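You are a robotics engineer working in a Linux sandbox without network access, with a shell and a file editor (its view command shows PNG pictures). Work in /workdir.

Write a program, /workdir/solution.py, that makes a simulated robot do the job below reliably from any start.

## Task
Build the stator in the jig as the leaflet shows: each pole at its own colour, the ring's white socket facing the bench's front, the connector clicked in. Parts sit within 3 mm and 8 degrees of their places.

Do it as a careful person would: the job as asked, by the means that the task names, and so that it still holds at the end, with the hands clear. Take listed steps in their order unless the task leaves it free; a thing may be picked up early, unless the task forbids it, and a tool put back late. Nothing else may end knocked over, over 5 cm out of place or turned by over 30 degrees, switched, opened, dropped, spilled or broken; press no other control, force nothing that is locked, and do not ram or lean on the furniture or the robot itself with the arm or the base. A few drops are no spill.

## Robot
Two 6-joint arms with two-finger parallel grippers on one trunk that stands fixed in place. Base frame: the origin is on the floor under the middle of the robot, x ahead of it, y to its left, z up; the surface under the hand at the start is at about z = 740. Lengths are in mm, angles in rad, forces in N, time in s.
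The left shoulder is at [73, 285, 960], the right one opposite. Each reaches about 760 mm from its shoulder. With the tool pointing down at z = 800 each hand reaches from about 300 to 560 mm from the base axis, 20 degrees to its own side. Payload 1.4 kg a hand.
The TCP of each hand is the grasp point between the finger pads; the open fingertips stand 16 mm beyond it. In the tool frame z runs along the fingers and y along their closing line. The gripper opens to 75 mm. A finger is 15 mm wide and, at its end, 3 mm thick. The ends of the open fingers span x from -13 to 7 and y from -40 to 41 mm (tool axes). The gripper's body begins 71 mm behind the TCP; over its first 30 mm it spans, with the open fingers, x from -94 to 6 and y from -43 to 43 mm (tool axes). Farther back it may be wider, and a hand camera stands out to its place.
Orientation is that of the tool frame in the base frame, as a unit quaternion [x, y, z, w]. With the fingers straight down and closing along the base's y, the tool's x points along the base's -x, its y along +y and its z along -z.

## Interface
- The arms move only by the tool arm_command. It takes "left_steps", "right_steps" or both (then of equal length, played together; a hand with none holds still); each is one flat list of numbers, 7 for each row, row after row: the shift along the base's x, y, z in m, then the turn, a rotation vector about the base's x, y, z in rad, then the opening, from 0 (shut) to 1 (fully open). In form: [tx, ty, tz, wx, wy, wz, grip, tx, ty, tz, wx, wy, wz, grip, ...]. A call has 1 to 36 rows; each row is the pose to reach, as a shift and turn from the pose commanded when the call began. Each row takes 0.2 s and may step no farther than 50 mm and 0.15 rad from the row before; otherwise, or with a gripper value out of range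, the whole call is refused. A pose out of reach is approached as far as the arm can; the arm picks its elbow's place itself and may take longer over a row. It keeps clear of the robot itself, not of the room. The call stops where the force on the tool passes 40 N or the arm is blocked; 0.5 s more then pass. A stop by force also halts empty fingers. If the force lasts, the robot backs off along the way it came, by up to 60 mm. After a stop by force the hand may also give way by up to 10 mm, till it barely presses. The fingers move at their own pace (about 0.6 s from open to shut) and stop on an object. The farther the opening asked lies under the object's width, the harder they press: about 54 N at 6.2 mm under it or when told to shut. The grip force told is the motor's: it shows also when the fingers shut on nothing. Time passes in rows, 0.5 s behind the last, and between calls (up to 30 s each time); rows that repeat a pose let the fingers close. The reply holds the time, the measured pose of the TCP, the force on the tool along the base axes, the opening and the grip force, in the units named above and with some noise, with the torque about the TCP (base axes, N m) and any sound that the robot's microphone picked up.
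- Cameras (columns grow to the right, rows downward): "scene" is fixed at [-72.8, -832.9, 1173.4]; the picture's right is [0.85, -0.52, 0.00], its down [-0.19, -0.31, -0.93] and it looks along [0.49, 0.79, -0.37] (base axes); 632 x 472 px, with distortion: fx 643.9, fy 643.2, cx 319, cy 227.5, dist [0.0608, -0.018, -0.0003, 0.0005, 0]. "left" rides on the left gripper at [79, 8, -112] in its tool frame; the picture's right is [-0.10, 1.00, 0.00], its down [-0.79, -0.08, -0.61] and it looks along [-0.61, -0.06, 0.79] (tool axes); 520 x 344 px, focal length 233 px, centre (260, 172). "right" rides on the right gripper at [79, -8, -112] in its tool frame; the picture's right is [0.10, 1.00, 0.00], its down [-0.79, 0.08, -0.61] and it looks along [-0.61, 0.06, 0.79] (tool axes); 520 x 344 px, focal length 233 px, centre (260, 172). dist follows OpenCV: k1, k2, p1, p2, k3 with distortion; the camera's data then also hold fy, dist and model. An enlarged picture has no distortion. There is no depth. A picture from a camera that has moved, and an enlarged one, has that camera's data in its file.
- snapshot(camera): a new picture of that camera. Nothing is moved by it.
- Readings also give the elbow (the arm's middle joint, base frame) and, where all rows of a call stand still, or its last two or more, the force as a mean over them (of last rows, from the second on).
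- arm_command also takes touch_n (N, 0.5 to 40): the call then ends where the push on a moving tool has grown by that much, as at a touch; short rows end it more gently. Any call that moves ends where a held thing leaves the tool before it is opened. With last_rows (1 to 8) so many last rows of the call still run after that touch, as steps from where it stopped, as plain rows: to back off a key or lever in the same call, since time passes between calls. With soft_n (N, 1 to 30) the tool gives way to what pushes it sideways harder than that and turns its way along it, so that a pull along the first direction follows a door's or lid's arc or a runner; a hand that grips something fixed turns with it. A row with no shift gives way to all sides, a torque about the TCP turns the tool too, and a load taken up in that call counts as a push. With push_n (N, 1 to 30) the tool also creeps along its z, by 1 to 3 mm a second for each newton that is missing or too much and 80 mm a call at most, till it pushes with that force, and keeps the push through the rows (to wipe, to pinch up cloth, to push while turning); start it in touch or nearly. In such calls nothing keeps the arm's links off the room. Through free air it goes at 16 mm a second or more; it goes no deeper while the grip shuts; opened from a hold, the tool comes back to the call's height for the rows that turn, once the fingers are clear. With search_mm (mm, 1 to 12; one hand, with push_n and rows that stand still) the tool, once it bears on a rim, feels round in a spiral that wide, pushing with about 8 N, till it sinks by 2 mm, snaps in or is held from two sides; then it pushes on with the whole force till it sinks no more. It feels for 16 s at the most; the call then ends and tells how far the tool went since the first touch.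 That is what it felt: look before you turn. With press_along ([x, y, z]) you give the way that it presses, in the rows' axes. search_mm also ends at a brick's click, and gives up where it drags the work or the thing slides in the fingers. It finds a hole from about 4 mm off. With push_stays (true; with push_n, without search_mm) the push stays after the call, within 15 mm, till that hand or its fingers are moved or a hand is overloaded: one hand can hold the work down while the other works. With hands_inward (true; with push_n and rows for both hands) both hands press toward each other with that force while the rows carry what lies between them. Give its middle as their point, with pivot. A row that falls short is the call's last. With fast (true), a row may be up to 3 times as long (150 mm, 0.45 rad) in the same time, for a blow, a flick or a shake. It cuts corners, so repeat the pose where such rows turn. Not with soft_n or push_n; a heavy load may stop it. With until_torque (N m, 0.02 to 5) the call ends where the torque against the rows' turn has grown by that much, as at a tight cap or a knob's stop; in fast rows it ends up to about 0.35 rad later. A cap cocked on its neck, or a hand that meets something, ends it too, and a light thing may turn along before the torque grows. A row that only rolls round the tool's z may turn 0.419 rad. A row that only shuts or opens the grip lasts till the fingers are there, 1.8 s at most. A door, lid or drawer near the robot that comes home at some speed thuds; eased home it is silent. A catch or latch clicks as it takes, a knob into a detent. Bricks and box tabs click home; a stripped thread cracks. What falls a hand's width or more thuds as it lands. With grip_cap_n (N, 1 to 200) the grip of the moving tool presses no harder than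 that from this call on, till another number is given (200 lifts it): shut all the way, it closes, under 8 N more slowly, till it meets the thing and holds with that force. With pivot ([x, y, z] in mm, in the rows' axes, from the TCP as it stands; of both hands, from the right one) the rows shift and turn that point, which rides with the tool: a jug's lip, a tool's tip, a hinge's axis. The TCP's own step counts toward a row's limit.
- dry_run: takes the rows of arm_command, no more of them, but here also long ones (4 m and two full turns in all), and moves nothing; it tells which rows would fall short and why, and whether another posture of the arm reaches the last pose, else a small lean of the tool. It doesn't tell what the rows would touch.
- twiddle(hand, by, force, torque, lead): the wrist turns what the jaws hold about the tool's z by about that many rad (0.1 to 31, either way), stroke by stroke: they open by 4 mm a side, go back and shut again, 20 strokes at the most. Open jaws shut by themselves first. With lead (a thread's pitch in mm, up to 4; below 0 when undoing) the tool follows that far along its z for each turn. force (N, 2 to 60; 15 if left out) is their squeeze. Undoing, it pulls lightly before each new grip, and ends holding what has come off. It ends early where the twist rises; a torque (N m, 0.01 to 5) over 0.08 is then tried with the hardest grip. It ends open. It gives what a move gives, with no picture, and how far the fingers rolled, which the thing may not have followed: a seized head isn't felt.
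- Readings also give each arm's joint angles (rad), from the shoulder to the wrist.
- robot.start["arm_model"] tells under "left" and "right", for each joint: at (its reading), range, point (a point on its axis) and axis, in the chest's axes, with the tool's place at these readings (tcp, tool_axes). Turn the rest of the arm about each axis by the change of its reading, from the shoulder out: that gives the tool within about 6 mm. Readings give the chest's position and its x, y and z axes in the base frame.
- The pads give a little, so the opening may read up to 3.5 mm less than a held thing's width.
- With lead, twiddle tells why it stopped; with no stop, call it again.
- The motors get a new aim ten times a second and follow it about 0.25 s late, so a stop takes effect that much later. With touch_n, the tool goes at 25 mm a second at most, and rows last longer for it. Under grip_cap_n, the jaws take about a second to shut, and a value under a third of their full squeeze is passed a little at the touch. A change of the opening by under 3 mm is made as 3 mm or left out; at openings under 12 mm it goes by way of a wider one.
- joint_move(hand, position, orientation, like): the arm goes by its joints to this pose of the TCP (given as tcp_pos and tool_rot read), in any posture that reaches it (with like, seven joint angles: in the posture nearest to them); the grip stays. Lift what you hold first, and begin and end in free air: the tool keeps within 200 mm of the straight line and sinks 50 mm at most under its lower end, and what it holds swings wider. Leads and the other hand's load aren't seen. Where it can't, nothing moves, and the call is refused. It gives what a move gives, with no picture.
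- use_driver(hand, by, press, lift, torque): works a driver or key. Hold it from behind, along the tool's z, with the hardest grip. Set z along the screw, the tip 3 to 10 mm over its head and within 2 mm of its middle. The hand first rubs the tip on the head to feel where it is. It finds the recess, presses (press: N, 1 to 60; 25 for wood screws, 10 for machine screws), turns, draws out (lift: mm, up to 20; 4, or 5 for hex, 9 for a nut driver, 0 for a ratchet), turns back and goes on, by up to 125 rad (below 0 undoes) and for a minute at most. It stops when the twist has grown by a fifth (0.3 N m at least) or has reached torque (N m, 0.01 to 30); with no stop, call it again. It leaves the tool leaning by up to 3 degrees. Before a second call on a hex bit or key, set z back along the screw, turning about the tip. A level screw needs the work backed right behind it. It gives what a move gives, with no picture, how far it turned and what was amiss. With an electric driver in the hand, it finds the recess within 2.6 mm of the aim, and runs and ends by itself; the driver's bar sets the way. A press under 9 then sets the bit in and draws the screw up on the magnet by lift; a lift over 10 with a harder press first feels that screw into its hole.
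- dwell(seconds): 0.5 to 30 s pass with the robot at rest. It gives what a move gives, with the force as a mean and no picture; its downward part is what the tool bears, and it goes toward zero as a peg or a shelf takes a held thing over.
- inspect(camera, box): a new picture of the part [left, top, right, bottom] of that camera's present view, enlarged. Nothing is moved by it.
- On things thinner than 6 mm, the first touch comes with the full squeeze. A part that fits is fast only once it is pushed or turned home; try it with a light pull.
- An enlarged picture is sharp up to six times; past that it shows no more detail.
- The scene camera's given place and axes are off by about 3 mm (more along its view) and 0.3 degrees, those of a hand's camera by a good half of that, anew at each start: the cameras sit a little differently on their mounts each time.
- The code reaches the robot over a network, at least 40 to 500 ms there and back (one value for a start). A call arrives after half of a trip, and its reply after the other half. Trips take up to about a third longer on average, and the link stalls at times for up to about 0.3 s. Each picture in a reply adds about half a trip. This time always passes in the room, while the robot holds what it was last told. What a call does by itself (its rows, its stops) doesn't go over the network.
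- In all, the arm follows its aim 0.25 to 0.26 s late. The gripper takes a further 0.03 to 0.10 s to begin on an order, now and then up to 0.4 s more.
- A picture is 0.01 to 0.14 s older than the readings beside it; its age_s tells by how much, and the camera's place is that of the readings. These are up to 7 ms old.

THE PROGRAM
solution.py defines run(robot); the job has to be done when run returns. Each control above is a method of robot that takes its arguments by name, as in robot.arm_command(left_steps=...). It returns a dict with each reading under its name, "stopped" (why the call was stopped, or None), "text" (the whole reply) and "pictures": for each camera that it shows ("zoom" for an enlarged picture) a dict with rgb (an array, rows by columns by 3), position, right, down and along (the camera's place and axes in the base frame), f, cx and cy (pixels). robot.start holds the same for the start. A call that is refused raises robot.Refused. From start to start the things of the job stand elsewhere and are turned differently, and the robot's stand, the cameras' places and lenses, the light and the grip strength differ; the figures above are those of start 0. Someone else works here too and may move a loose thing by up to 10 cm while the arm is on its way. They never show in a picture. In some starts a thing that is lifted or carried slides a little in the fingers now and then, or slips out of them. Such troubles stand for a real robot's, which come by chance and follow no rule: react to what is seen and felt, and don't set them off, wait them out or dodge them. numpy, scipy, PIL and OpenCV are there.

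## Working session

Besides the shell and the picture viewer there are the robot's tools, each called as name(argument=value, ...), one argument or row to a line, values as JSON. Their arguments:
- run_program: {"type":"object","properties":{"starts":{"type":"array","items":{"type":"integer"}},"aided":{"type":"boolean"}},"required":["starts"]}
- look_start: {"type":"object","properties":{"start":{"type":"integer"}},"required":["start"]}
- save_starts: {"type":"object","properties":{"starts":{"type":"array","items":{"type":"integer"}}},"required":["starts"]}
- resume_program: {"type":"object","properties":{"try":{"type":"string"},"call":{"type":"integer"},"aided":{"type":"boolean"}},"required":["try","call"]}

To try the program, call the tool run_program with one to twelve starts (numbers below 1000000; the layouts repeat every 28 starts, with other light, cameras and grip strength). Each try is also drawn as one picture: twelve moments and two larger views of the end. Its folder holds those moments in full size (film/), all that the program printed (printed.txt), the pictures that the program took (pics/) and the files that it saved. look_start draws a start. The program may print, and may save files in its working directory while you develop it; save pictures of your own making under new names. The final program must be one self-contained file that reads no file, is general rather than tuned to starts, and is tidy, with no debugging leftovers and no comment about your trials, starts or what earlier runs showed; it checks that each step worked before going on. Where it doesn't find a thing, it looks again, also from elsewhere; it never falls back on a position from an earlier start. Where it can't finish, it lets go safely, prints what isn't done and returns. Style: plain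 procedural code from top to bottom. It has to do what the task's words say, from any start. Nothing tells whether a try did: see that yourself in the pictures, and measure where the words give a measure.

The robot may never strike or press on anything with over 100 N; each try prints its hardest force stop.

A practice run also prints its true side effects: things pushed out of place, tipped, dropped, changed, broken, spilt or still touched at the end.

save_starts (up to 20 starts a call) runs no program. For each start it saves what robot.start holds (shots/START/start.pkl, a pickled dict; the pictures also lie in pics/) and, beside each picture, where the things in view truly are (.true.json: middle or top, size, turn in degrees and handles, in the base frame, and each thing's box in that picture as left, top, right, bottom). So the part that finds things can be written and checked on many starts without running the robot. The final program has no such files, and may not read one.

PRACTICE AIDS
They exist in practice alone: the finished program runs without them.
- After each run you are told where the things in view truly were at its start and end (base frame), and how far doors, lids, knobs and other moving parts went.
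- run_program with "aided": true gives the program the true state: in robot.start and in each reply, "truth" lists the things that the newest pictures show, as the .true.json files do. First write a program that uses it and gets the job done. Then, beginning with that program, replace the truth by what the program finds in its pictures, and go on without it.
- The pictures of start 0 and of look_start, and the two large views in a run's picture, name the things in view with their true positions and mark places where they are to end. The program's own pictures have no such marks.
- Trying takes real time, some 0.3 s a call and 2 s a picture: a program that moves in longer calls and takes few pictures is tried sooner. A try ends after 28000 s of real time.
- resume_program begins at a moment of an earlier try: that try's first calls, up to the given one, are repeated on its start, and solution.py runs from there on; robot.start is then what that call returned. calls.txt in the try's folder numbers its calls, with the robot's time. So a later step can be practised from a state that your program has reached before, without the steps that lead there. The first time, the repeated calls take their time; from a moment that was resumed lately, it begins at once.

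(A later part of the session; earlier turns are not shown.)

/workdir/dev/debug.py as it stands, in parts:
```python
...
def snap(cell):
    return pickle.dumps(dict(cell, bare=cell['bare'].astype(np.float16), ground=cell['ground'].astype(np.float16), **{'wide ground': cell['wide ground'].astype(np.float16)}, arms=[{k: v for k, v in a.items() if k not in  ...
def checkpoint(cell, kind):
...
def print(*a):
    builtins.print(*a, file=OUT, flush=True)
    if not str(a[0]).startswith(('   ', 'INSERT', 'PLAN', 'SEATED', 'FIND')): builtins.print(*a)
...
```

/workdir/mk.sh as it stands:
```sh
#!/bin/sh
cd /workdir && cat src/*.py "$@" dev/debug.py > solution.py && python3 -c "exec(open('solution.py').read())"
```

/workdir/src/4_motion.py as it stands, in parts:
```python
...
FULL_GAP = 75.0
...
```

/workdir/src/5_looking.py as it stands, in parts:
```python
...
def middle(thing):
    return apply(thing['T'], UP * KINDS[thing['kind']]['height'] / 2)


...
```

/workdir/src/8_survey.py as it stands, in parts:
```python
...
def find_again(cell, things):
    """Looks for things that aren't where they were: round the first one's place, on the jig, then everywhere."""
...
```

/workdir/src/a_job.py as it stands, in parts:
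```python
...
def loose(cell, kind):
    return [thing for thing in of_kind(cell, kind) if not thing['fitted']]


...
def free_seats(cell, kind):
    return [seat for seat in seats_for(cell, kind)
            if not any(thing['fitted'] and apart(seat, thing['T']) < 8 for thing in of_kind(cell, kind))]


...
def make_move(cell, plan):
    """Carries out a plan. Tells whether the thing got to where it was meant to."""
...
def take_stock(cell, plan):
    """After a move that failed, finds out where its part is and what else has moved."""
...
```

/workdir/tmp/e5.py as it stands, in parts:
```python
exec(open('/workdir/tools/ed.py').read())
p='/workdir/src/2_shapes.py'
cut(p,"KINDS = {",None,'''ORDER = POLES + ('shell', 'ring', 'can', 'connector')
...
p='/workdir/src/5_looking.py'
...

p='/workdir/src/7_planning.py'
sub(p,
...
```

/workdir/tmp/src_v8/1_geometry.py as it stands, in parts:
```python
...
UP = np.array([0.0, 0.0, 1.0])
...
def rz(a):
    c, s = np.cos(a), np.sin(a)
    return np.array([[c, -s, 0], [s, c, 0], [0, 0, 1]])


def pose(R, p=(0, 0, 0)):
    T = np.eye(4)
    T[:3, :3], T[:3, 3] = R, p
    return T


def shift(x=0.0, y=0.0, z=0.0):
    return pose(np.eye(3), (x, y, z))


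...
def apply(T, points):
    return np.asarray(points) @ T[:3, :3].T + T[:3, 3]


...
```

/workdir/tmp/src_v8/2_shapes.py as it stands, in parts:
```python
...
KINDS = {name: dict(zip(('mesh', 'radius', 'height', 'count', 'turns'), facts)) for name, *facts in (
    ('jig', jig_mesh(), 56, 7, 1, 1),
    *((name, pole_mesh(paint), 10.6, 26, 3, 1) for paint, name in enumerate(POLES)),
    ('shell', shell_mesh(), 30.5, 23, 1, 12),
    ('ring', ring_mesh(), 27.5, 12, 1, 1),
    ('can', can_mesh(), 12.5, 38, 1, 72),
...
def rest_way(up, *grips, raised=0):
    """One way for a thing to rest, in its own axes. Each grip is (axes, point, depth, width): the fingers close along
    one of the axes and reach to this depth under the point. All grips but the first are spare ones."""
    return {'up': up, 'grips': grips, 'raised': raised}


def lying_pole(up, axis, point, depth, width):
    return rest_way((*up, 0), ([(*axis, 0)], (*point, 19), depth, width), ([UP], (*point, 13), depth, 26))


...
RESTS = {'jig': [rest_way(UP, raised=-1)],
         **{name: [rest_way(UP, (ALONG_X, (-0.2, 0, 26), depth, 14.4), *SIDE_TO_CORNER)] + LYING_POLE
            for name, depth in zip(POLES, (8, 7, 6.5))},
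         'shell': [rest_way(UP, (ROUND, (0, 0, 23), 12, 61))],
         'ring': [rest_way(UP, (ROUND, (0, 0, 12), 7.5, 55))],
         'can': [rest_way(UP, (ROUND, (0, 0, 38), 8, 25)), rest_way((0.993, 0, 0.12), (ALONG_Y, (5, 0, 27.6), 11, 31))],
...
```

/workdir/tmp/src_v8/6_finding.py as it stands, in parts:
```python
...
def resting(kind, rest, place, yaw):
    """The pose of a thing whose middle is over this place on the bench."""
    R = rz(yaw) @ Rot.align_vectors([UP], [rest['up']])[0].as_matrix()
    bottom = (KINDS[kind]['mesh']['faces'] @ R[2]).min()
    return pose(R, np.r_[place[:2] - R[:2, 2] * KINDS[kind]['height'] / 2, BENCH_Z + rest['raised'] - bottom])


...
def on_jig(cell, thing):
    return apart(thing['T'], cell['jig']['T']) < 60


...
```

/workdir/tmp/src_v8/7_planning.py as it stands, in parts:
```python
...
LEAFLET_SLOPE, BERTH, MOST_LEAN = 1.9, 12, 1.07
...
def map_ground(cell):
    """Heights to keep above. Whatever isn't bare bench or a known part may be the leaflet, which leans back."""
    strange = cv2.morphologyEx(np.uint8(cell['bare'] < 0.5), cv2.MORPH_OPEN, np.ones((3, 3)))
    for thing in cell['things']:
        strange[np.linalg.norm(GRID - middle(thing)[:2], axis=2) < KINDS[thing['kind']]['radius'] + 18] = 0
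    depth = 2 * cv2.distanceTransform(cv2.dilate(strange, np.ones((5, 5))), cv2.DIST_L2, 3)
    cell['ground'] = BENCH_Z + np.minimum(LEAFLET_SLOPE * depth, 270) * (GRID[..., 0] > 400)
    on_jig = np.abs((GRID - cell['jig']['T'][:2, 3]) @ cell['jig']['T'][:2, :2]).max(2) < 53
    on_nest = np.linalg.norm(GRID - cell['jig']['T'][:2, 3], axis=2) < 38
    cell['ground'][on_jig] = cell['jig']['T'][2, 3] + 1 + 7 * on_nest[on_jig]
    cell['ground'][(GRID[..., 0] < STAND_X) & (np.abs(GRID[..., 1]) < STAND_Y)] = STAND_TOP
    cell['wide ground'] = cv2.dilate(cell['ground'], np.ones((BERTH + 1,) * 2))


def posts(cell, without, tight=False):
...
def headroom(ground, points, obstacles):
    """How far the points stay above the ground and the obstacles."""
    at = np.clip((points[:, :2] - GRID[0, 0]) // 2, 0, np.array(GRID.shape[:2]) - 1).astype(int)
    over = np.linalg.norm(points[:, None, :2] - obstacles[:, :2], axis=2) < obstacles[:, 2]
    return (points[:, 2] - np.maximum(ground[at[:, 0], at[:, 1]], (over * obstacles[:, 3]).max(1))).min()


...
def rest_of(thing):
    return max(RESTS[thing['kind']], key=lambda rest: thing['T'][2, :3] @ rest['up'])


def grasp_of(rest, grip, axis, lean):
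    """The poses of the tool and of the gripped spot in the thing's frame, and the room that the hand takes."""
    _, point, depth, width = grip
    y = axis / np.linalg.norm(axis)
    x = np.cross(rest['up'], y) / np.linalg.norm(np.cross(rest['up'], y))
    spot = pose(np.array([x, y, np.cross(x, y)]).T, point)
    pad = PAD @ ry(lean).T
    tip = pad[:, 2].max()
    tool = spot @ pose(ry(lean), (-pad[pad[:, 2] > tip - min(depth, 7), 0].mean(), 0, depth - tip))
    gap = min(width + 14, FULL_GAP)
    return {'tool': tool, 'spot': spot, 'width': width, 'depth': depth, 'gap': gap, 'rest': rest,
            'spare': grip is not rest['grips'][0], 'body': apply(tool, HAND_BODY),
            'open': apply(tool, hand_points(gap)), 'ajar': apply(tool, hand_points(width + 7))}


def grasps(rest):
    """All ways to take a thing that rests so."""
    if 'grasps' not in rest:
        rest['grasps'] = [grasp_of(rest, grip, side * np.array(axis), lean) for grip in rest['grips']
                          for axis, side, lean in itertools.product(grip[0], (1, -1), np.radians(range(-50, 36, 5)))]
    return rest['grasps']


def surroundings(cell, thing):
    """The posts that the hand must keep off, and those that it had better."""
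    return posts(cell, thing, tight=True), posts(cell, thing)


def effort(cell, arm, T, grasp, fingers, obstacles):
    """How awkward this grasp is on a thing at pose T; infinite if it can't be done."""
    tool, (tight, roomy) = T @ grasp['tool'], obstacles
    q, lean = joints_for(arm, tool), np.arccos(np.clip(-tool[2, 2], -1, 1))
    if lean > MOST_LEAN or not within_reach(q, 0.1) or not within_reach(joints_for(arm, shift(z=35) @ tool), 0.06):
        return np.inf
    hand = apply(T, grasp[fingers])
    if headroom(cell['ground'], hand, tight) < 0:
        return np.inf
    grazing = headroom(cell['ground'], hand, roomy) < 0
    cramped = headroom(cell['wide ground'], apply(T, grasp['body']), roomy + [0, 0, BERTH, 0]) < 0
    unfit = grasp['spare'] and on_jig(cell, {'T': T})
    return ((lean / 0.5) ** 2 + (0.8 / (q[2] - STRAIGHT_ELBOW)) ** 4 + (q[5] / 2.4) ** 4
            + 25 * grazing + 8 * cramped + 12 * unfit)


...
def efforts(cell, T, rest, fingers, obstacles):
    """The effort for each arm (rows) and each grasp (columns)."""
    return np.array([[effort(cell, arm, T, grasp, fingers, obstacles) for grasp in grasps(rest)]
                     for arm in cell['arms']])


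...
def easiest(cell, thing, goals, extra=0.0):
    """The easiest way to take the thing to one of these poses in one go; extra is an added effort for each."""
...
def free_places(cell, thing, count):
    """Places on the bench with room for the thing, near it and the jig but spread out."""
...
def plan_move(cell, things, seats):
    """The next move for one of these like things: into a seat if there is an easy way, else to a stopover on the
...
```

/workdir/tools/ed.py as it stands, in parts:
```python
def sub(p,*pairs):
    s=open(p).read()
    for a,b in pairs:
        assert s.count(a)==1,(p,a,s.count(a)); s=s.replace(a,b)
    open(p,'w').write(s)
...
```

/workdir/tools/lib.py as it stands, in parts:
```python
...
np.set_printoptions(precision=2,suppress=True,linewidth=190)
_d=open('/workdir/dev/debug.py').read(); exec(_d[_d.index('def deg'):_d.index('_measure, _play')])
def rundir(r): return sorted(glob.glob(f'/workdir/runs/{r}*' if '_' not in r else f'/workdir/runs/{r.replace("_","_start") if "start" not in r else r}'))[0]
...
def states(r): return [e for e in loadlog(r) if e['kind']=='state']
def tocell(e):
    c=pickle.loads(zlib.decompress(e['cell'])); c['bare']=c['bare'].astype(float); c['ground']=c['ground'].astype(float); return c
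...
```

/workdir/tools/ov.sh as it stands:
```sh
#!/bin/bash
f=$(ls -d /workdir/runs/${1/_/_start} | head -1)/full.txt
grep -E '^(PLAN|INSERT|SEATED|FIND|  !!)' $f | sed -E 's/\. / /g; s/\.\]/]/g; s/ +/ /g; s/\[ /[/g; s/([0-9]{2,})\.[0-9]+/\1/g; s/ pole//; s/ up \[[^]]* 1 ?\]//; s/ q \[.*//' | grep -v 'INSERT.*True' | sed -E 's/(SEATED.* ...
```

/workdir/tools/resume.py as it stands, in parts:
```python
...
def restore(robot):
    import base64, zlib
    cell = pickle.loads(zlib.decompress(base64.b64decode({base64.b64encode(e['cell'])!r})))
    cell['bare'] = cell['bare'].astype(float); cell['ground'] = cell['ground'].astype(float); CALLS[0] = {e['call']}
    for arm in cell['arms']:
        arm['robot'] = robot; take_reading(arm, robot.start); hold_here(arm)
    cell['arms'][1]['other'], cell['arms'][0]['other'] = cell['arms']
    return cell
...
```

View /workdir/tmp/a.png

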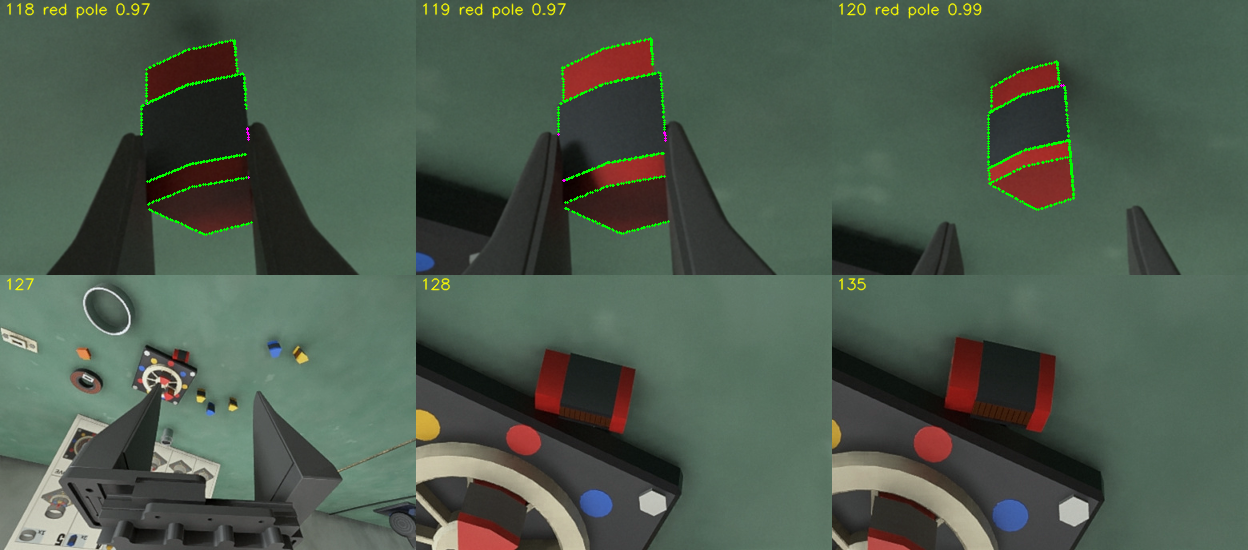

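```bash
cd /workdir && cat > tools/cramp.py <<'E'
exec(open('/workdir/tools/lib.py').read())
c=tocell(states('031_47')[-1]); c['arms'][1]['other'],c['arms'][0]['other']=c['arms']
th=[t for t in c['things'] if t['kind']=='red pole' and not t['fitted']][0]
map_ground(c); c['failed']=[]
t=time.time(); p=plan_move(c,[th],free_seats(c,'red pole')); print('real',p['effort'],p['grasp']['gap'],p['goal'][:3,3],time.time()-t)
c['things']=[t for t in c['things'] if t is th or t['fitted'] or t['kind']=='jig']
rng=np.random.default_rng(0); J=c['jig']['T']
for kind,rests in (('red pole',RESTS['red pole'][1:]),('connector',RESTS['connector'][1:3]),('can',RESTS['can']),('ring',RESTS['ring']),('shell',RESTS['shell'])):
  th['kind']=kind; res={}
  for i in range(80):
    rest=rests[rng.integers(len(rests))]; side=i%4; n=rz(side*np.pi/2)[:,0]
    T=resting(kind,rest,J[:3,3]+np.cross(UP,n)*rng.uniform(-40,40),rng.uniform(0,7))
    d=((apply(T,KINDS[kind]['mesh']['faces'])-J[:3,3])@n).min()
    th['T']=shift(*n*(48.6-d+rng.uniform(0,4)))@T
    res.setdefault(side,[]).append(np.isfinite(efforts(c,th['T'],rest,'open',surroundings(c,th)).min()))
  print(kind,{s:float(np.mean(v)) for s,v in res.items()})
E
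python tools/cramp.py; python - <<'E'
exec(open('tools/ed.py').read())
sub('src/7_planning.py',
("""    cell['wide ground'] = cv2.dilate(cell['ground'], np.ones((BERTH + 1,) * 2))
""","""    cell['wide ground'] = cv2.dilate(cell['ground'], np.ones((BERTH + 1,) * 2))
    cell['tight ground'] = cv2.erode(cell['ground'], np.ones((4, 4)), anchor=(1, 1))
"""),
("    if headroom(cell['ground'], hand, tight) < 0:","    if headroom(cell['tight ground'], hand, tight) < 0:"),
("""def grasp_of(rest, grip, axis, lean):
    \"\"\"The poses of the tool and of the gripped spot in the thing's frame, and the room that the hand takes.\"\"\"
""","""def grasp_of(rest, grip, axis, lean, aside):
    \"\"\"The poses of the tool and of the gripped spot in the thing's frame, and the room that the hand takes.
    A grasp that is set aside from the spot is for tight places, and opens less.\"\"\"
"""),
("(-pad[pad[:, 2] > tip - min(depth, 7), 0].mean(), 0, depth - tip))","(aside - pad[pad[:, 2] > tip - min(depth, 7), 0].mean(), 0, depth - tip))"),
("gap = min(width + 14, FULL_GAP)","gap = min(width + (8 if aside else 14), FULL_GAP)"),
("'spare': grip is not rest['grips'][0], ","'spare': grip is not rest['grips'][0], 'aside': aside, "),
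("""        rest['grasps'] = [grasp_of(rest, grip, side * np.array(axis), lean) for grip in rest['grips']
                          for axis, side, lean in itertools.product(grip[0], (1, -1), np.radians(range(-50, 36, 5)))]
""","""        holds = [(lean, 0) for lean in range(-50, 36, 5)]
        if rest['up'] is not UP:
            holds += itertools.product(range(-45, 36, 15), (7, -7))
        rest['grasps'] = [grasp_of(rest, grip, side * np.array(axis), np.radians(lean), aside) for grip in rest['grips']
                          for axis, side, (lean, aside) in itertools.product(grip[0], (1, -1), holds)]
""".replace('holds','ways')),
("+ 25 * grazing + 8 * cramped + 12 * unfit)","+ 25 * grazing + 8 * cramped + 12 * unfit + 2 * abs(grasp['aside']))"))
sub('src/2_shapes.py',("""    return rest_way((*up, 0), ([(*axis, 0)], (*point, 19), depth, width), ([UP], (*point, 13), depth, 26))
""","""    head, foot = (([(*axis, 0)], (*point, z), depth, width) for z in (19, 11))
    return rest_way((*up, 0), head, foot, ([UP], (*point, 13), depth, 26))
"""))
E
python tools/cramp.py
```

```text
real inf 29 [372.   6. 740.] 10.531936883926392
red pole {0: 0.25, 1: 0.05, 2: 0.4, 3: 0.25}
connector {0: 0.2, 1: 0.1, 2: 0.15, 3: 0.3}
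can {0: 0.65, 1: 0.7, 2: 0.6, 3: 0.8}
ring {0: 1.0, 1: 1.0, 2: 1.0, 3: 1.0}
shell {0: 1.0, 1: 1.0, 2: 1.0, 3: 1.0}
real 65.22611840723974 34 [380.37  -3.95 746.67] 19.76457667350769
red pole {0: 1.0, 1: 1.0, 2: 1.0, 3: 1.0}
connector {0: 0.8, 1: 1.0, 2: 0.95, 3: 0.95}
can {0: 0.85, 1: 0.85, 2: 0.9, 3: 0.9}
ring {0: 1.0, 1: 1.0, 2: 1.0, 3: 1.0}
shell {0: 1.0, 1: 1.0, 2: 1.0, 3: 1.0}
```

```bash
cd /workdir && python - <<'E'
exec(open('tools/ed.py').read())
sub('src/7_planning.py',("""    unfit = grasp['spare'] and on_jig(cell, {'T': T})
""","""    makeshift = grasp['spare'] * (12 if on_jig(cell, {'T': T}) else 0.3) + 2 * abs(grasp['aside'])
"""),("12 * unfit + 2 * abs(grasp['aside']))","makeshift)"))
sub('dev/debug.py',("**{'wide ground': cell['wide ground'].astype(np.float16)}","**{k: cell[k].astype(np.float16) for k in ('wide ground', 'tight ground')}"))
E
cat tools/resume.py
```

```text
import sys,glob,pickle,base64
# run, call -> dev/resume.py holding the cell at that call
L=pickle.load(open(sorted(glob.glob(f'/workdir/runs/{sys.argv[1]}*'))[0]+'/log.pkl','rb'))
S=[e for e in L if e.get('kind')=='state']; print([(e['call'],e['next']) for e in S])
if len(sys.argv)>2:
    e=[e for e in S if e['call']==int(sys.argv[2])][0]
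    open('/workdir/dev/resume.py','w').write(f"""
def restore(robot):
    import base64, zlib
    cell = pickle.loads(zlib.decompress(base64.b64decode({base64.b64encode(e['cell'])!r})))
    cell['bare'] = cell['bare'].astype(float); cell['ground'] = cell['ground'].astype(float); CALLS[0] = {e['call']}
    for arm in cell['arms']:
        arm['robot'] = robot; take_reading(arm, robot.start); hold_here(arm)
    cell['arms'][1]['other'], cell['arms'][0]['other'] = cell['arms']
    return cell
def run(robot):
    build(restore(robot))
""")
```

```bash
cd /workdir && sed -i 's/^    return cell$/    map_ground(cell); return cell/' tools/resume.py && python tools/resume.py 031_start47 209 >/dev/null && cat > dev/cramp.py <<'E'
def run(robot):
    cell = restore(robot); rng = np.random.default_rng(1); J = cell['jig']['T']
    for kind, count in (('red pole', 5), ('connector', 4)):
      for i in range(count):
        th = loose(cell, kind)[0]
        if i or kind == 'connector':
            for _ in range(40):
                n = rz(rng.choice([2, 2, 3]) * np.pi / 2)[:, 0]
                T = resting(kind, rest_of(th), J[:3, 3] + np.cross(UP, n) * rng.uniform(-30, 30), rng.uniform(0, 7))
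                d = ((apply(T, KINDS[kind]['mesh']['faces']) - J[:3, 3]) @ n).min()
                plan = easiest(cell, th, [shift(*n * (51 - d)) @ T])
                if np.isfinite(plan['effort']) and plan['effort'] > 25: break
            print('put', kind, round(plan['effort']), plan['grasp']['aside'], plan['grasp']['width'], make_move(cell, plan))
            find_again(cell, [th]); th = loose(cell, kind)[0]
        for _ in range(3):
            plan = easiest(cell, th, [resting(kind, rest_of(th), p, y) for p in free_places(cell, th, 3) for y in range(6)])
            ok = np.isfinite(plan['effort']) and make_move(cell, plan)
            print('get', kind, plan['effort'].round(), plan['grasp']['aside'], plan['grasp']['width'], ok, CALLS[0])
            if ok: break
            take_stock(cell, plan); th = loose(cell, kind)[0]
        cell['failed'] = []
E
./mk.sh dev/resume.py dev/cramp.py
```

```text
(no output)
```

resume_program(
  try="031_start47",
  call=209,
)

```text
start 47: the program ran to its end; ended at 891 s after 389 calls; force stops 0; side effects: none; picture: runs/032_start47/film.png
truly, at the start (base frame, mm): red wound pole middle [424.0, 122.0, 753.0], turned 170.0 degrees; yellow wound pole middle [493.0, 89.0, 753.0], turned -166.0 degrees; blue wound pole middle [517.0, 125.0, 753.0], turned 173.0 degrees; red wound pole middle [599.0, 206.0, 753.0], turned 174.0 degrees; yellow wound pole middle [481.0, 158.0, 753.0], turned -179.0 degrees; blue wound pole middle [344.0, 146.0, 753.0], turned -139.0 degrees; red wound pole middle [551.0, 286.0, 753.0], turned 164.0 degrees; yellow wound pole middle [331.0, 192.0, 753.0], turned 168.0 degrees; blue wound pole middle [491.0, 280.0, 753.0], turned -169.0 degrees; stator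 shell middle [415.0, -96.0, 751.0], turned 158.0 degrees; bus ring middle [578.0, -119.0, 749.0], turned -102.0 degrees; rotor can middle [655.0, 78.0, 759.0], turned 30.0 degrees; phase connector middle [516.0, -127.0, 744.0], turned -63.0 degrees
truly, at the end (base frame, mm): red wound pole middle [475.0, 10.0, 767.0], turned 180.0 degrees; yellow wound pole middle [493.0, 89.0, 753.0], turned -166.0 degrees; blue wound pole middle [517.0, 125.0, 753.0], turned 173.0 degrees; yellow wound pole middle [481.0, 158.0, 753.0], turned -179.0 degrees; blue wound pole middle [344.0, 146.0, 753.0], turned -139.0 degrees; red wound pole middle [505.0, 28.0, 767.0], turned 60.0 degrees; yellow wound pole middle [331.0, 192.0, 753.0], turned 168.0 degrees; stator shell middle [415.0, -96.0, 751.0], turned 158.0 degrees; bus ring middle [578.0, -119.0, 749.0], turned -102.0 degrees; rotor can middle [655.0, 78.0, 759.0], turned 30.0 degrees; phase connector middle [412.0, 98.0, 744.0], turned -33.0 degrees; nine-pole stator leaflet middle [812.0, 69.0, 873.0], turned -95.0 degrees
get red pole 41.0 7 26 True 233
put red pole 27 0 15 False
get red pole 1.0 0 15 True 292
put red pole 26 0 26 True
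get red pole 1.0 0 26 True 341
put red pole 30 7 26 True
get red pole 30.0 7 26 True 381
put red pole 30 7 26 True
get red pole 30.0 7 26 True 422
put connector 31 7 20 True
get connector 54.0 7 17 False 451
get connector 29.0 7 20 True 473
put connector 29 0 20 True
get connector 3.0 0 20 True 519
put connector 29 7 17 True
get connector 29.0 7 17 True 557
put connector 41 7 20 True
get connector 41.0 7 20 True 598
wall 440 cpu 55 calls 598
```

```bash
cd /workdir && cat > dev/cramp2.py <<'E'
def until_ready(cell, kind, pickone):
    for _ in range(8):
        th = pickone()
        plan = plan_move(cell, [th], free_seats(cell, kind))
        if plan['seat'] and np.isfinite(plan['effort']): print('ready', kind, round(plan['effort'])); break
        ok = np.isfinite(plan['effort']) and make_move(cell, plan)
        print('move', plan['thing']['kind'], plan['effort'].round(), plan['grasp']['aside'], plan['grasp']['width'], ok, CALLS[0], plan['thing']['T'][2, :3])
        if not ok: take_stock(cell, plan)
        cell['stopovers'] += 1
    cell['failed'] = []; cell['stopovers'] = 0
def run(robot):
    cell = restore(robot); rng = np.random.default_rng(1)
    for i in range(2):
        th = loose(cell, 'red pole')[0]; near_to = middle(loose(cell, ('shell', 'yellow pole')[i])[0])
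        plan = easiest(cell, th, [resting('red pole', rest_of(th), near_to + rz(a)[0] * (44, 22)[i], y) for a in (0, 2, 4) for y in range(6)])
        print('put', round(plan['effort']), make_move(cell, plan))
        find_again(cell, [th])
        if i: until_ready(cell, 'red pole', lambda: loose(cell, 'red pole')[0])
    for i in range(3):
        th = loose(cell, 'can')[0]
        if i == 0:
            print('near', make_move(cell, easiest(cell, th, [resting('can', RESTS['can'][0], p, y) for p in free_places(cell, th, 9) if p[0] < 450 for y in range(3)])))
        plan = easiest(cell, th, [resting('can', RESTS['can'][1], p, y) @ pose(rz(k)) for p in free_places(cell, th, 5) for y in rng.uniform(0, 7, 6) for k in (0, 2, 4)])
        print('lay', plan['effort'].round(), make_move(cell, plan), CALLS[0])
        find_again(cell, [th]); th = loose(cell, 'can')[0]; print('lies', middle(th), th['T'][2, :3])
        until_ready(cell, 'can', lambda: loose(cell, 'can')[0])
E
./mk.sh dev/resume.py dev/cramp2.py
```

```text
(no output)
```

resume_program(
  try="031_start47",
  call=209,
)

```text
start 47: the program ran to its end; ended at 838 s after 276 calls; force stops 0; side effects: none; picture: runs/033_start47/film.png
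truly, at the start (base frame, mm): red wound pole middle [424.0, 122.0, 753.0], turned 170.0 degrees; yellow wound pole middle [493.0, 89.0, 753.0], turned -166.0 degrees; blue wound pole middle [517.0, 125.0, 753.0], turned 173.0 degrees; red wound pole middle [599.0, 206.0, 753.0], turned 174.0 degrees; yellow wound pole middle [481.0, 158.0, 753.0], turned -179.0 degrees; blue wound pole middle [344.0, 146.0, 753.0], turned -139.0 degrees; red wound pole middle [551.0, 286.0, 753.0], turned 164.0 degrees; yellow wound pole middle [331.0, 192.0, 753.0], turned 168.0 degrees; blue wound pole middle [491.0, 280.0, 753.0], turned -169.0 degrees; stator shell middle [415.0, -96.0, 751.0], turned 158.0 degrees; bus ring middle [578.0, -119.0, 749.0], turned -102.0 degrees; rotor can middle [655.0, 78.0, 759.0], turned 30.0 degrees; phase connector middle [516.0, -127.0, 744.0], turned -63.0 degrees
truly, at the end (base frame, mm): red wound pole middle [475.0, 10.0, 767.0], turned 180.0 degrees; yellow wound pole middle [493.0, 89.0, 753.0], turned -166.0 degrees; blue wound pole middle [517.0, 125.0, 753.0], turned 173.0 degrees; red wound pole middle [393.0, -151.0, 753.0], turned -150.0 degrees; yellow wound pole middle [481.0, 158.0, 753.0], turned -179.0 degrees; blue wound pole middle [344.0, 146.0, 753.0], turned -139.0 degrees; red wound pole middle [505.0, 28.0, 767.0], turned 60.0 degrees; yellow wound pole middle [331.0, 192.0, 753.0], turned 168.0 degrees; blue wound pole middle [491.0, 280.0, 753.0], turned -169.0 degrees; stator shell middle [297.0, -116.0, 751.0], turned 159.0 degrees; bus ring middle [578.0, -119.0, 749.0], turned -102.0 degrees; rotor can middle [383.0, 57.0, 759.0], turned 21.0 degrees; phase connector middle [516.0, -127.0, 744.0],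 turned -63.0 degrees; nine-pole stator leaflet middle [812.0, 69.0, 873.0], turned -95.0 degrees
put 66 True
put 57 False
move shell 20.0 0 61 True 287 [-0.  0.  1.]
move red pole 21.0 0 26 True 303 [0.34 0.94 0.  ]
move red pole 18.0 0 15 True 328 [ 0.01 -0.01  1.  ]
ready red pole 5
near True
lay 5.0 True 370
lies [411.05  98.63 753.45] [0.99 0.   0.13]
move can 8.0 0 31 True 399 [-0.01 -0.    1.  ]
ready can 2
lay 4.0 True 419
lies [418.32 106.03 754.4 ] [ 0.99 -0.    0.12]
move can 9.0 0 31 True 444 [-0.01  0.01  1.  ]
ready can 2
lay 5.0 True 464
lies [380.87  59.19 752.75] [0.99 0.   0.12]
move can 9.0 0 31 True 485 [-0. -0.  1.]
ready can 2
wall 536 cpu 146 calls 485
```

```bash
cd /workdir && ./mk.sh && rm -rf tmp/src_v9 && cp -r src tmp/src_v9 && df -h . | tail -1
```

```text
/dev/vda        252G   13G   69G  16% /
```

run_program(
  starts=[47,49,70,71,72,73,74,75,76,77,78,79],
)

```text
start 47: the program ran to its end; ended at 1049 s after 792 calls; force stops 0; side effects: none; picture: runs/034_start47/film.png
truly, at the start (base frame, mm): red wound pole middle [424.0, 122.0, 753.0], turned 170.0 degrees; yellow wound pole middle [493.0, 89.0, 753.0], turned -166.0 degrees; blue wound pole middle [517.0, 125.0, 753.0], turned 173.0 degrees; red wound pole middle [599.0, 206.0, 753.0], turned 174.0 degrees; yellow wound pole middle [481.0, 158.0, 753.0], turned -179.0 degrees; blue wound pole middle [344.0, 146.0, 753.0], turned -139.0 degrees; red wound pole middle [551.0, 286.0, 753.0], turned 164.0 degrees; yellow wound pole middle [331.0, 192.0, 753.0], turned 168.0 degrees; blue wound pole middle [491.0, 280.0, 753.0], turned -169.0 degrees; stator shell middle [415.0, -96.0, 751.0], turned 158.0 degrees; bus ring middle [578.0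, -119.0, 749.0], turned -102.0 degrees; rotor can middle [655.0, 78.0, 759.0], turned 30.0 degrees; phase connector middle [516.0, -127.0, 744.0], turned -63.0 degrees
truly, at the end (base frame, mm): blue wound pole middle [479.0, 23.0, 767.0], turned 140.0 degrees; stator shell middle [494.0, 9.0, 773.0], turned 157.0 degrees; bus ring middle [493.0, 9.0, 789.0], turned -88.0 degrees; rotor can middle [494.0, 9.0, 785.0], turned 25.0 degrees; phase connector middle [472.0, 8.0, 803.0], turned 90.0 degrees
  !! call 774 ['heard: snap']
The stator is built.
wall 1551 cpu 222 calls 792

start 49: the program ran to its end; ended at 1539 s after 1025 calls; force stops 0; side effects: none; picture: runs/034_start49/film.png
truly, at the start (base frame, mm): red wound pole middle [356.0, 159.0, 753.0], turned -35.0 degrees; yellow wound pole middle [412.0, 76.0, 753.0], turned 169.0 degrees; blue wound pole middle [620.0, 23.0, 753.0], turned -166.0 degrees; red wound pole middle [398.0, 160.0, 753.0], turned -178.0 degrees; yellow wound pole middle [526.0, 73.0, 753.0], turned 178.0 degrees; blue wound pole middle [545.0, 114.0, 753.0], turned 156.0 degrees; red wound pole middle [514.0, 206.0, 753.0], turned 145.0 degrees; yellow wound pole middle [402.0, 119.0, 753.0], turned 171.0 degrees; blue wound pole middle [606.0, 158.0, 753.0], turned -166.0 degrees; stator shell middle [588.0, -150.0, 751.0], turned -124.0 degrees; bus ring middle [328.0, -201.0, 749.0], turned 150.0 degrees; rotor can middle [485.0, -142.0, 759.0], turned -134.0 degrees; phase connector middle [545.0, -225.0, 754.0], turned -90.0 degrees
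truly, at the end (base frame, mm): yellow wound pole middle [479.0, -3.0, 767.0], turned -141.0 degrees; blue wound pole middle [491.0, -10.0, 767.0], turned -99.0 degrees; stator shell middle [494.0, 11.0, 773.0], turned -90.0 degrees; bus ring middle [494.0, 11.0, 789.0], turned -89.0 degrees; rotor can middle [494.0, 11.0, 785.0], turned -107.0 degrees; phase connector middle [472.0, 11.0, 803.0], turned -88.0 degrees
  !! call 499 ['stopped in row 9 (left hand): the held thing left the tool; the commanded pose is now the measured one']
  !! call 705 ['stopped in row 7 (right hand): the held thing left the tool; the commanded pose is now the measured one']
  !! call 833 ['stopped in row 24 (right hand): the held thing left the tool; the commanded pose is now the measured one']
  !! call 1012 ['heard: snap']
The stator is built.
wall 2089 cpu 409 calls 1025

start 70: the program ran to its end; ended at 1208 s after 825 calls; force stops 0; side effects: none; picture: runs/034_start70/film.png
truly, at the start (base frame, mm): red wound pole middle [496.0, 3.0, 753.0], turned 115.0 degrees; yellow wound pole middle [396.0, -7.0, 753.0], turned 168.0 degrees; blue wound pole middle [502.0, 48.0, 753.0], turned 178.0 degrees; red wound pole middle [315.0, -7.0, 753.0], turned 159.0 degrees; yellow wound pole middle [540.0, 63.0, 753.0], turned 178.0 degrees; blue wound pole middle [362.0, 1.0, 753.0], turned -177.0 degrees; red wound pole middle [454.0, 40.0, 753.0], turned -90.0 degrees; yellow wound pole middle [372.0, 118.0, 753.0], turned -168.0 degrees; blue wound pole middle [501.0, 101.0, 753.0], turned -50.0 degrees; stator shell middle [387.0, -251.0, 751.0], turned 176.0 degrees; bus ring middle [281.0, -209.0, 749.0], turned -73.0 degrees; rotor can middle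 [509.0, -151.0, 759.0], turned -88.0 degrees; phase connector middle [495.0, -325.0, 754.0], turned -90.0 degrees; nine-pole stator leaflet middle [676.0, -96.0, 873.0], turned -87.0 degrees
truly, at the end (base frame, mm): red wound pole middle [455.0, -73.0, 767.0], turned 60.0 degrees; yellow wound pole middle [463.0, -97.0, 767.0], turned -18.0 degrees; blue wound pole middle [464.0, -83.0, 767.0], turned 21.0 degrees; red wound pole middle [424.0, -90.0, 767.0], turned 179.0 degrees; yellow wound pole middle [441.0, -70.0, 767.0], turned 99.0 degrees; blue wound pole middle [429.0, -77.0, 767.0], turned 140.0 degrees; red wound pole middle [455.0, -108.0, 767.0], turned -60.0 degrees; yellow wound pole middle [429.0, -103.0, 767.0], turned -141.0 degrees; blue wound pole middle [441.0, -110.0, 767.0], turned -101.0 degrees; stator shell middle [444.0, -90.0, 773.0], turned -35.0 degrees; bus ring middle [444.0, -90.0, 789.0], turned -91.0 degrees; rotor can middle [444.0, -90.0, 785.0], turned -90.0 degrees; phase connector middle [422.0, -89.0, 803.0], turned -90.0 degrees
  !! call 223 ['stopped in row 15 (right hand): the held thing left the tool; the commanded pose is now the measured one']
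  !! call 369 ['stopped in row 6 (left hand): the held thing left the tool; the commanded pose is now the measured one']
  !! call 812 ['heard: snap']
The stator is built.
wall 1752 cpu 295 calls 825

start 71: the program ran to its end; ended at 967 s after 700 calls; force stops 0; side effects: none; picture: runs/034_start71/film.png
truly, at the start (base frame, mm): red wound pole middle [387.0, -47.0, 753.0], turned 144.0 degrees; yellow wound pole middle [547.0, 56.0, 753.0], turned -177.0 degrees; blue wound pole middle [390.0, 37.0, 753.0], turned -142.0 degrees; red wound pole middle [338.0, 85.0, 753.0], turned 142.0 degrees; yellow wound pole middle [481.0, 37.0, 753.0], turned -136.0 degrees; blue wound pole middle [450.0, 86.0, 753.0], turned -144.0 degrees; red wound pole middle [582.0, 53.0, 753.0], turned 145.0 degrees; yellow wound pole middle [262.0, 105.0, 753.0], turned 156.0 degrees; blue wound pole middle [518.0, 119.0, 753.0], turned -168.0 degrees; stator shell middle [338.0, -165.0, 751.0], turned -89.0 degrees; bus ring middle [352.0, -261.0, 749.0], turned -87.0 degrees; rotor can middle [566.0, -175.0, 759.0], turned 95.0 degrees; phase connector middle [508.0, -229.0, 744.0], turned 75.0 degrees
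truly, at the end (base frame, mm): red wound pole middle [424.0, -90.0, 767.0], turned 180.0 degrees; yellow wound pole middle [464.0, -97.0, 767.0], turned -19.0 degrees; blue wound pole middle [429.0, -77.0, 767.0], turned 140.0 degrees; red wound pole middle [455.0, -73.0, 767.0], turned 58.0 degrees; yellow wound pole middle [429.0, -103.0, 767.0], turned -141.0 degrees; blue wound pole middle [442.0, -111.0, 767.0], turned -100.0 degrees; red wound pole middle [455.0, -108.0, 767.0], turned -58.0 degrees; yellow wound pole middle [441.0, -70.0, 767.0], turned 99.0 degrees; blue wound pole middle [464.0, -83.0, 767.0], turned 19.0 degrees; stator shell middle [445.0, -90.0, 773.0], turned -147.0 degrees; bus ring middle [446.0, -90.0, 789.0], turned -90.0 degrees; rotor can middle [445.0, -90.0, 785.0], turned 91.0 degrees; phase connector middle [424.0, -90.0, 803.0], turned 90.0 degrees
  !! call 687 ['heard: snap']
The stator is built.
wall 1494 cpu 185 calls 700

start 72: the program ran to its end; ended at 1288 s after 892 calls; force stops 0; side effects: none; picture: runs/034_start72/film.png
truly, at the start (base frame, mm): red wound pole middle [328.0, 127.0, 753.0], turned -173.0 degrees; yellow wound pole middle [477.0, 125.0, 753.0], turned 84.0 degrees; blue wound pole middle [410.0, 118.0, 753.0], turned -100.0 degrees; red wound pole middle [535.0, 187.0, 753.0], turned 177.0 degrees; yellow wound pole middle [471.0, 164.0, 753.0], turned 9.0 degrees; blue wound pole middle [377.0, 179.0, 753.0], turned -172.0 degrees; red wound pole middle [492.0, 256.0, 753.0], turned 173.0 degrees; yellow wound pole middle [354.0, 278.0, 753.0], turned -139.0 degrees; blue wound pole middle [371.0, 226.0, 753.0], turned -156.0 degrees; stator shell middle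 [494.0, -25.0, 751.0], turned 153.0 degrees; bus ring middle [309.0, -171.0, 749.0], turned -32.0 degrees; rotor can middle [558.0, 138.0, 759.0], turned 140.0 degrees; phase connector middle [495.0, -175.0, 754.0], turned -90.0 degrees; nine-pole stator leaflet middle [733.0, -43.0, 873.0], turned -89.0 degrees
truly, at the end (base frame, mm): yellow wound pole middle [442.0, 80.0, 767.0], turned 100.0 degrees; stator shell middle [444.0, 59.0, 773.0], turned 157.0 degrees; bus ring middle [444.0, 59.0, 789.0], turned -88.0 degrees; rotor can middle [444.0, 60.0, 785.0], turned 111.0 degrees; phase connector middle [422.0, 59.0, 803.0], turned -88.0 degrees
  !! call 205 ['stopped in row 6 (left hand): the held thing left the tool; the commanded pose is now the measured one']
  !! call 879 ['heard: snap']
The stator is built.
wall 1797 cpu 245 calls 892

start 73: the program ran to its end; ended at 1120 s after 881 calls; force stops 0; side effects: none; picture: runs/034_start73/film.png
truly, at the start (base frame, mm): red wound pole middle [557.0, 141.0, 753.0], turned 156.0 degrees; yellow wound pole middle [467.0, 196.0, 753.0], turned -146.0 degrees; blue wound pole middle [578.0, 189.0, 753.0], turned 178.0 degrees; red wound pole middle [378.0, 163.0, 753.0], turned 131.0 degrees; yellow wound pole middle [538.0, 248.0, 753.0], turned 162.0 degrees; blue wound pole middle [492.0, 155.0, 753.0], turned -142.0 degrees; red wound pole middle [602.0, 290.0, 753.0], turned -55.0 degrees; yellow wound pole middle [524.0, 205.0, 753.0], turned -159.0 degrees; blue wound pole middle [609.0, 246.0, 753.0], turned -147.0 degrees; stator shell middle [398.0, 49.0, 751.0], turned -69.0 degrees; bus ring middle [428.0, -115.0, 749.0], turned 38.0 degrees; rotor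 can middle [524.0, -92.0, 759.0], turned -77.0 degrees; phase connector middle [523.0, -252.0, 744.0], turned -164.0 degrees
truly, at the end (base frame, mm): yellow wound pole middle [479.0, 47.0, 767.0], turned -140.0 degrees; blue wound pole middle [491.0, 39.0, 767.0], turned -100.0 degrees; red wound pole middle [474.0, 59.0, 767.0], turned 180.0 degrees; stator shell middle [494.0, 59.0, 773.0], turned -72.0 degrees; bus ring middle [494.0, 60.0, 789.0], turned -88.0 degrees; rotor can middle [495.0, 60.0, 785.0], turned -49.0 degrees; phase connector middle [472.0, 59.0, 803.0], turned 94.0 degrees
  !! call 868 ['heard: snap']
The stator is built.
wall 1711 cpu 258 calls 881

start 74: the program ran to its end; ended at 915 s after 670 calls; force stops 0; side effects: none; picture: runs/034_start74/film.png
truly, at the start (base frame, mm): red wound pole middle [382.0, 132.0, 753.0], turned -165.0 degrees; yellow wound pole middle [360.0, 96.0, 753.0], turned 168.0 degrees; blue wound pole middle [504.0, 164.0, 753.0], turned 167.0 degrees; red wound pole middle [577.0, 123.0, 753.0], turned -124.0 degrees; yellow wound pole middle [552.0, 210.0, 753.0], turned -157.0 degrees; blue wound pole middle [439.0, 63.0, 753.0], turned 161.0 degrees; red wound pole middle [576.0, 256.0, 753.0], turned 136.0 degrees; yellow wound pole middle [341.0, 140.0, 753.0], turned 155.0 degrees; blue wound pole middle [419.0, 227.0, 753.0], turned -137.0 degrees; stator shell middle [614.0, -308.0, 751.0], turned 175.0 degrees; bus ring middle [334.0, -107.0, 749.0], turned -40.0 degrees; rotor can middle [509.0, 88.0, 759.0], turned -145.0 degrees; phase connector middle [664.0, -186.0, 744.0], turned -37.0 degrees
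truly, at the end (base frame, mm): yellow wound pole middle [479.0, -3.0, 767.0], turned -140.0 degrees; blue wound pole middle [491.0, -10.0, 767.0], turned -99.0 degrees; stator shell middle [494.0, 10.0, 773.0], turned -152.0 degrees; bus ring middle [494.0, 11.0, 789.0], turned -89.0 degrees; rotor can middle [494.0, 11.0, 785.0], turned -139.0 degrees; phase connector middle [472.0, 10.0, 803.0], turned 88.0 degrees
  !! call 657 ['heard: snap']
The stator is built.
wall 1378 cpu 183 calls 670

start 75: the program ran to its end; ended at 1594 s after 877 calls; force stops 0; side effects: none; picture: runs/034_start75/film.png
truly, at the start (base frame, mm): red wound pole middle [424.0, 122.0, 753.0], turned 170.0 degrees; yellow wound pole middle [493.0, 89.0, 753.0], turned -166.0 degrees; blue wound pole middle [517.0, 125.0, 753.0], turned 173.0 degrees; red wound pole middle [599.0, 206.0, 753.0], turned 174.0 degrees; yellow wound pole middle [481.0, 158.0, 753.0], turned -179.0 degrees; blue wound pole middle [344.0, 146.0, 753.0], turned -139.0 degrees; red wound pole middle [551.0, 286.0, 753.0], turned 164.0 degrees; yellow wound pole middle [331.0, 192.0, 753.0], turned 168.0 degrees; blue wound pole middle [491.0, 280.0, 753.0], turned -169.0 degrees; stator shell middle [415.0, -96.0, 751.0], turned 158.0 degrees; bus ring middle [578.0, -119.0, 749.0], turned -102.0 degrees; rotor can middle [655.0, 78.0, 759.0], turned 30.0 degrees; phase connector middle [516.0, -127.0, 744.0], turned -63.0 degrees
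truly, at the end (base frame, mm): yellow wound pole middle [479.0, -3.0, 767.0], turned -140.0 degrees; red wound pole middle [474.0, 10.0, 767.0], turned -179.0 degrees; yellow wound pole middle [492.0, 30.0, 767.0], turned 99.0 degrees; blue wound pole middle [492.0, -11.0, 767.0], turned -100.0 degrees; stator shell middle [495.0, 10.0, 773.0], turned 160.0 degrees; bus ring middle [495.0, 10.0, 789.0], turned -92.0 degrees; rotor can middle [495.0, 10.0, 785.0], turned 6.0 degrees; phase connector middle [474.0, 11.0, 803.0], turned 87.0 degrees
  !! call 860 ['heard: snap']
The stator is built.
wall 1969 cpu 307 calls 877

start 76: the program ran to its end; ended at 1114 s after 710 calls; force stops 0; side effects: none; picture: runs/034_start76/film.png
truly, at the start (base frame, mm): red wound pole middle [489.0, 73.0, 753.0], turned 67.0 degrees; yellow wound pole middle [366.0, 36.0, 753.0], turned 178.0 degrees; blue wound pole middle [564.0, 126.0, 753.0], turned -156.0 degrees; red wound pole middle [327.0, 150.0, 753.0], turned -174.0 degrees; yellow wound pole middle [382.0, 85.0, 753.0], turned -135.0 degrees; blue wound pole middle [300.0, 69.0, 753.0], turned -172.0 degrees; red wound pole middle [579.0, 181.0, 753.0], turned -24.0 degrees; yellow wound pole middle [450.0, 125.0, 753.0], turned 125.0 degrees; blue wound pole middle [509.0, 183.0, 753.0], turned 176.0 degrees; stator shell middle [467.0, -90.0, 751.0], turned -170.0 degrees; bus ring middle [386.0, -221.0, 749.0], turned -40.0 degrees; rotor can middle [595.0, -9.0, 759.0], turned -168.0 degrees; phase connector middle [495.0, -225.0, 754.0], turned -90.0 degrees
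truly, at the end (base frame, mm): yellow wound pole middle [429.0, -3.0, 767.0], turned -141.0 degrees; stator shell middle [443.0, 9.0, 773.0], turned -141.0 degrees; bus ring middle [443.0, 9.0, 789.0], turned -88.0 degrees; rotor can middle [444.0, 10.0, 785.0], turned -167.0 degrees; phase connector middle [422.0, 9.0, 803.0], turned -89.0 degrees
  !! call 697 ['heard: snap']
The stator is built.
wall 1557 cpu 162 calls 710

start 77: the program ran to its end; ended at 895 s after 672 calls; force stops 0; side effects: none; picture: runs/034_start77/film.png
truly, at the start (base frame, mm): red wound pole middle [356.0, 159.0, 753.0], turned -35.0 degrees; yellow wound pole middle [412.0, 76.0, 753.0], turned 169.0 degrees; blue wound pole middle [620.0, 23.0, 753.0], turned -166.0 degrees; red wound pole middle [398.0, 160.0, 753.0], turned -178.0 degrees; yellow wound pole middle [526.0, 73.0, 753.0], turned 178.0 degrees; blue wound pole middle [545.0, 114.0, 753.0], turned 156.0 degrees; red wound pole middle [514.0, 206.0, 753.0], turned 145.0 degrees; yellow wound pole middle [402.0, 119.0, 753.0], turned 171.0 degrees; blue wound pole middle [606.0, 158.0, 753.0], turned -166.0 degrees; stator shell middle [588.0, -150.0, 751.0], turned -124.0 degrees; bus ring middle [328.0, -201.0, 749.0], turned 150.0 degrees; rotor can middle [485.0, -142.0, 759.0], turned -134.0 degrees; phase connector middle [545.0, -225.0, 754.0], turned -90.0 degrees
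truly, at the end (base frame, mm): yellow wound pole middle [491.0, 30.0, 767.0], turned 98.0 degrees; stator shell middle [494.0, 9.0, 773.0], turned -91.0 degrees; bus ring middle [493.0, 10.0, 789.0], turned -90.0 degrees; rotor can middle [494.0, 10.0, 785.0], turned -130.0 degrees; phase connector middle [472.0, 10.0, 803.0], turned -90.0 degrees
  !! call 659 ['heard: snap']
The stator is built.
wall 1365 cpu 175 calls 672

start 78: the program ran to its end; ended at 1036 s after 775 calls; force stops 0; side effects: none; picture: runs/034_start78/film.png
truly, at the start (base frame, mm): red wound pole middle [331.0, 110.0, 753.0], turned 171.0 degrees; yellow wound pole middle [383.0, 51.0, 753.0], turned 160.0 degrees; blue wound pole middle [469.0, 81.0, 753.0], turned 165.0 degrees; red wound pole middle [602.0, 203.0, 753.0], turned -155.0 degrees; yellow wound pole middle [641.0, 158.0, 753.0], turned -17.0 degrees; blue wound pole middle [532.0, 113.0, 753.0], turned -150.0 degrees; red wound pole middle [577.0, 243.0, 753.0], turned 174.0 degrees; yellow wound pole middle [395.0, 140.0, 753.0], turned -92.0 degrees; blue wound pole middle [393.0, 226.0, 753.0], turned -150.0 degrees; stator shell middle [246.0, -181.0, 751.0], turned 30.0 degrees; bus ring middle [388.0, -279.0, 749.0], turned 22.0 degrees; rotor can middle [395.0, -112.0, 759.0], turned -116.0 degrees; phase connector middle [500.0, -260.0, 744.0], turned 54.0 degrees; nine-pole stator leaflet middle [709.0, -109.0, 873.0], turned -85.0 degrees
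truly, at the end (base frame, mm): red wound pole middle [474.0, 9.0, 767.0], turned -179.0 degrees; yellow wound pole middle [479.0, -3.0, 767.0], turned -140.0 degrees; stator shell middle [494.0, 10.0, 773.0], turned -1.0 degrees; bus ring middle [494.0, 11.0, 789.0], turned -90.0 degrees; rotor can middle [494.0, 10.0, 785.0], turned -120.0 degrees; phase connector middle [472.0, 11.0, 803.0], turned 92.0 degrees
  !! call 762 ['heard: snap']
The stator is built.
wall 1508 cpu 193 calls 775

start 79: the program ran to its end; ended at 1093 s after 660 calls; force stops 0; side effects: none; picture: runs/034_start79/film.png
truly, at the start (base frame, mm): red wound pole middle [326.0, 166.0, 753.0], turned 172.0 degrees; yellow wound pole middle [462.0, 184.0, 753.0], turned -169.0 degrees; blue wound pole middle [510.0, 62.0, 753.0], turned 172.0 degrees; red wound pole middle [509.0, 190.0, 753.0], turned -100.0 degrees; yellow wound pole middle [450.0, 228.0, 753.0], turned -167.0 degrees; blue wound pole middle [370.0, 197.0, 753.0], turned -175.0 degrees; red wound pole middle [542.0, 318.0, 753.0], turned 157.0 degrees; yellow wound pole middle [268.0, 294.0, 753.0], turned -105.0 degrees; blue wound pole middle [413.0, 306.0, 753.0], turned -158.0 degrees; stator shell middle [267.0, 77.0, 751.0], turned 84.0 degrees; bus ring middle [381.0, -67.0, 749.0], turned -128.0 degrees; rotor can middle [467.0, -56.0, 759.0], turned -166.0 degrees; phase connector middle [501.0, -145.0, 746.0], turned -113.0 degrees; nine-pole stator leaflet middle [660.0, 41.0, 873.0], turned -85.0 degrees
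truly, at the end (base frame, mm): yellow wound pole middle [441.0, 80.0, 767.0], turned 99.0 degrees; blue wound pole middle [429.0, 73.0, 767.0], turned 139.0 degrees; stator shell middle [443.0, 60.0, 773.0], turned -5.0 degrees; bus ring middle [443.0, 60.0, 789.0], turned -89.0 degrees; rotor can middle [444.0, 60.0, 785.0], turned -169.0 degrees; phase connector middle [421.0, 59.0, 803.0], turned 89.0 degrees
  !! call 647 ['heard: snap']
The stator is built.
wall 1517 cpu 166 calls 660
```

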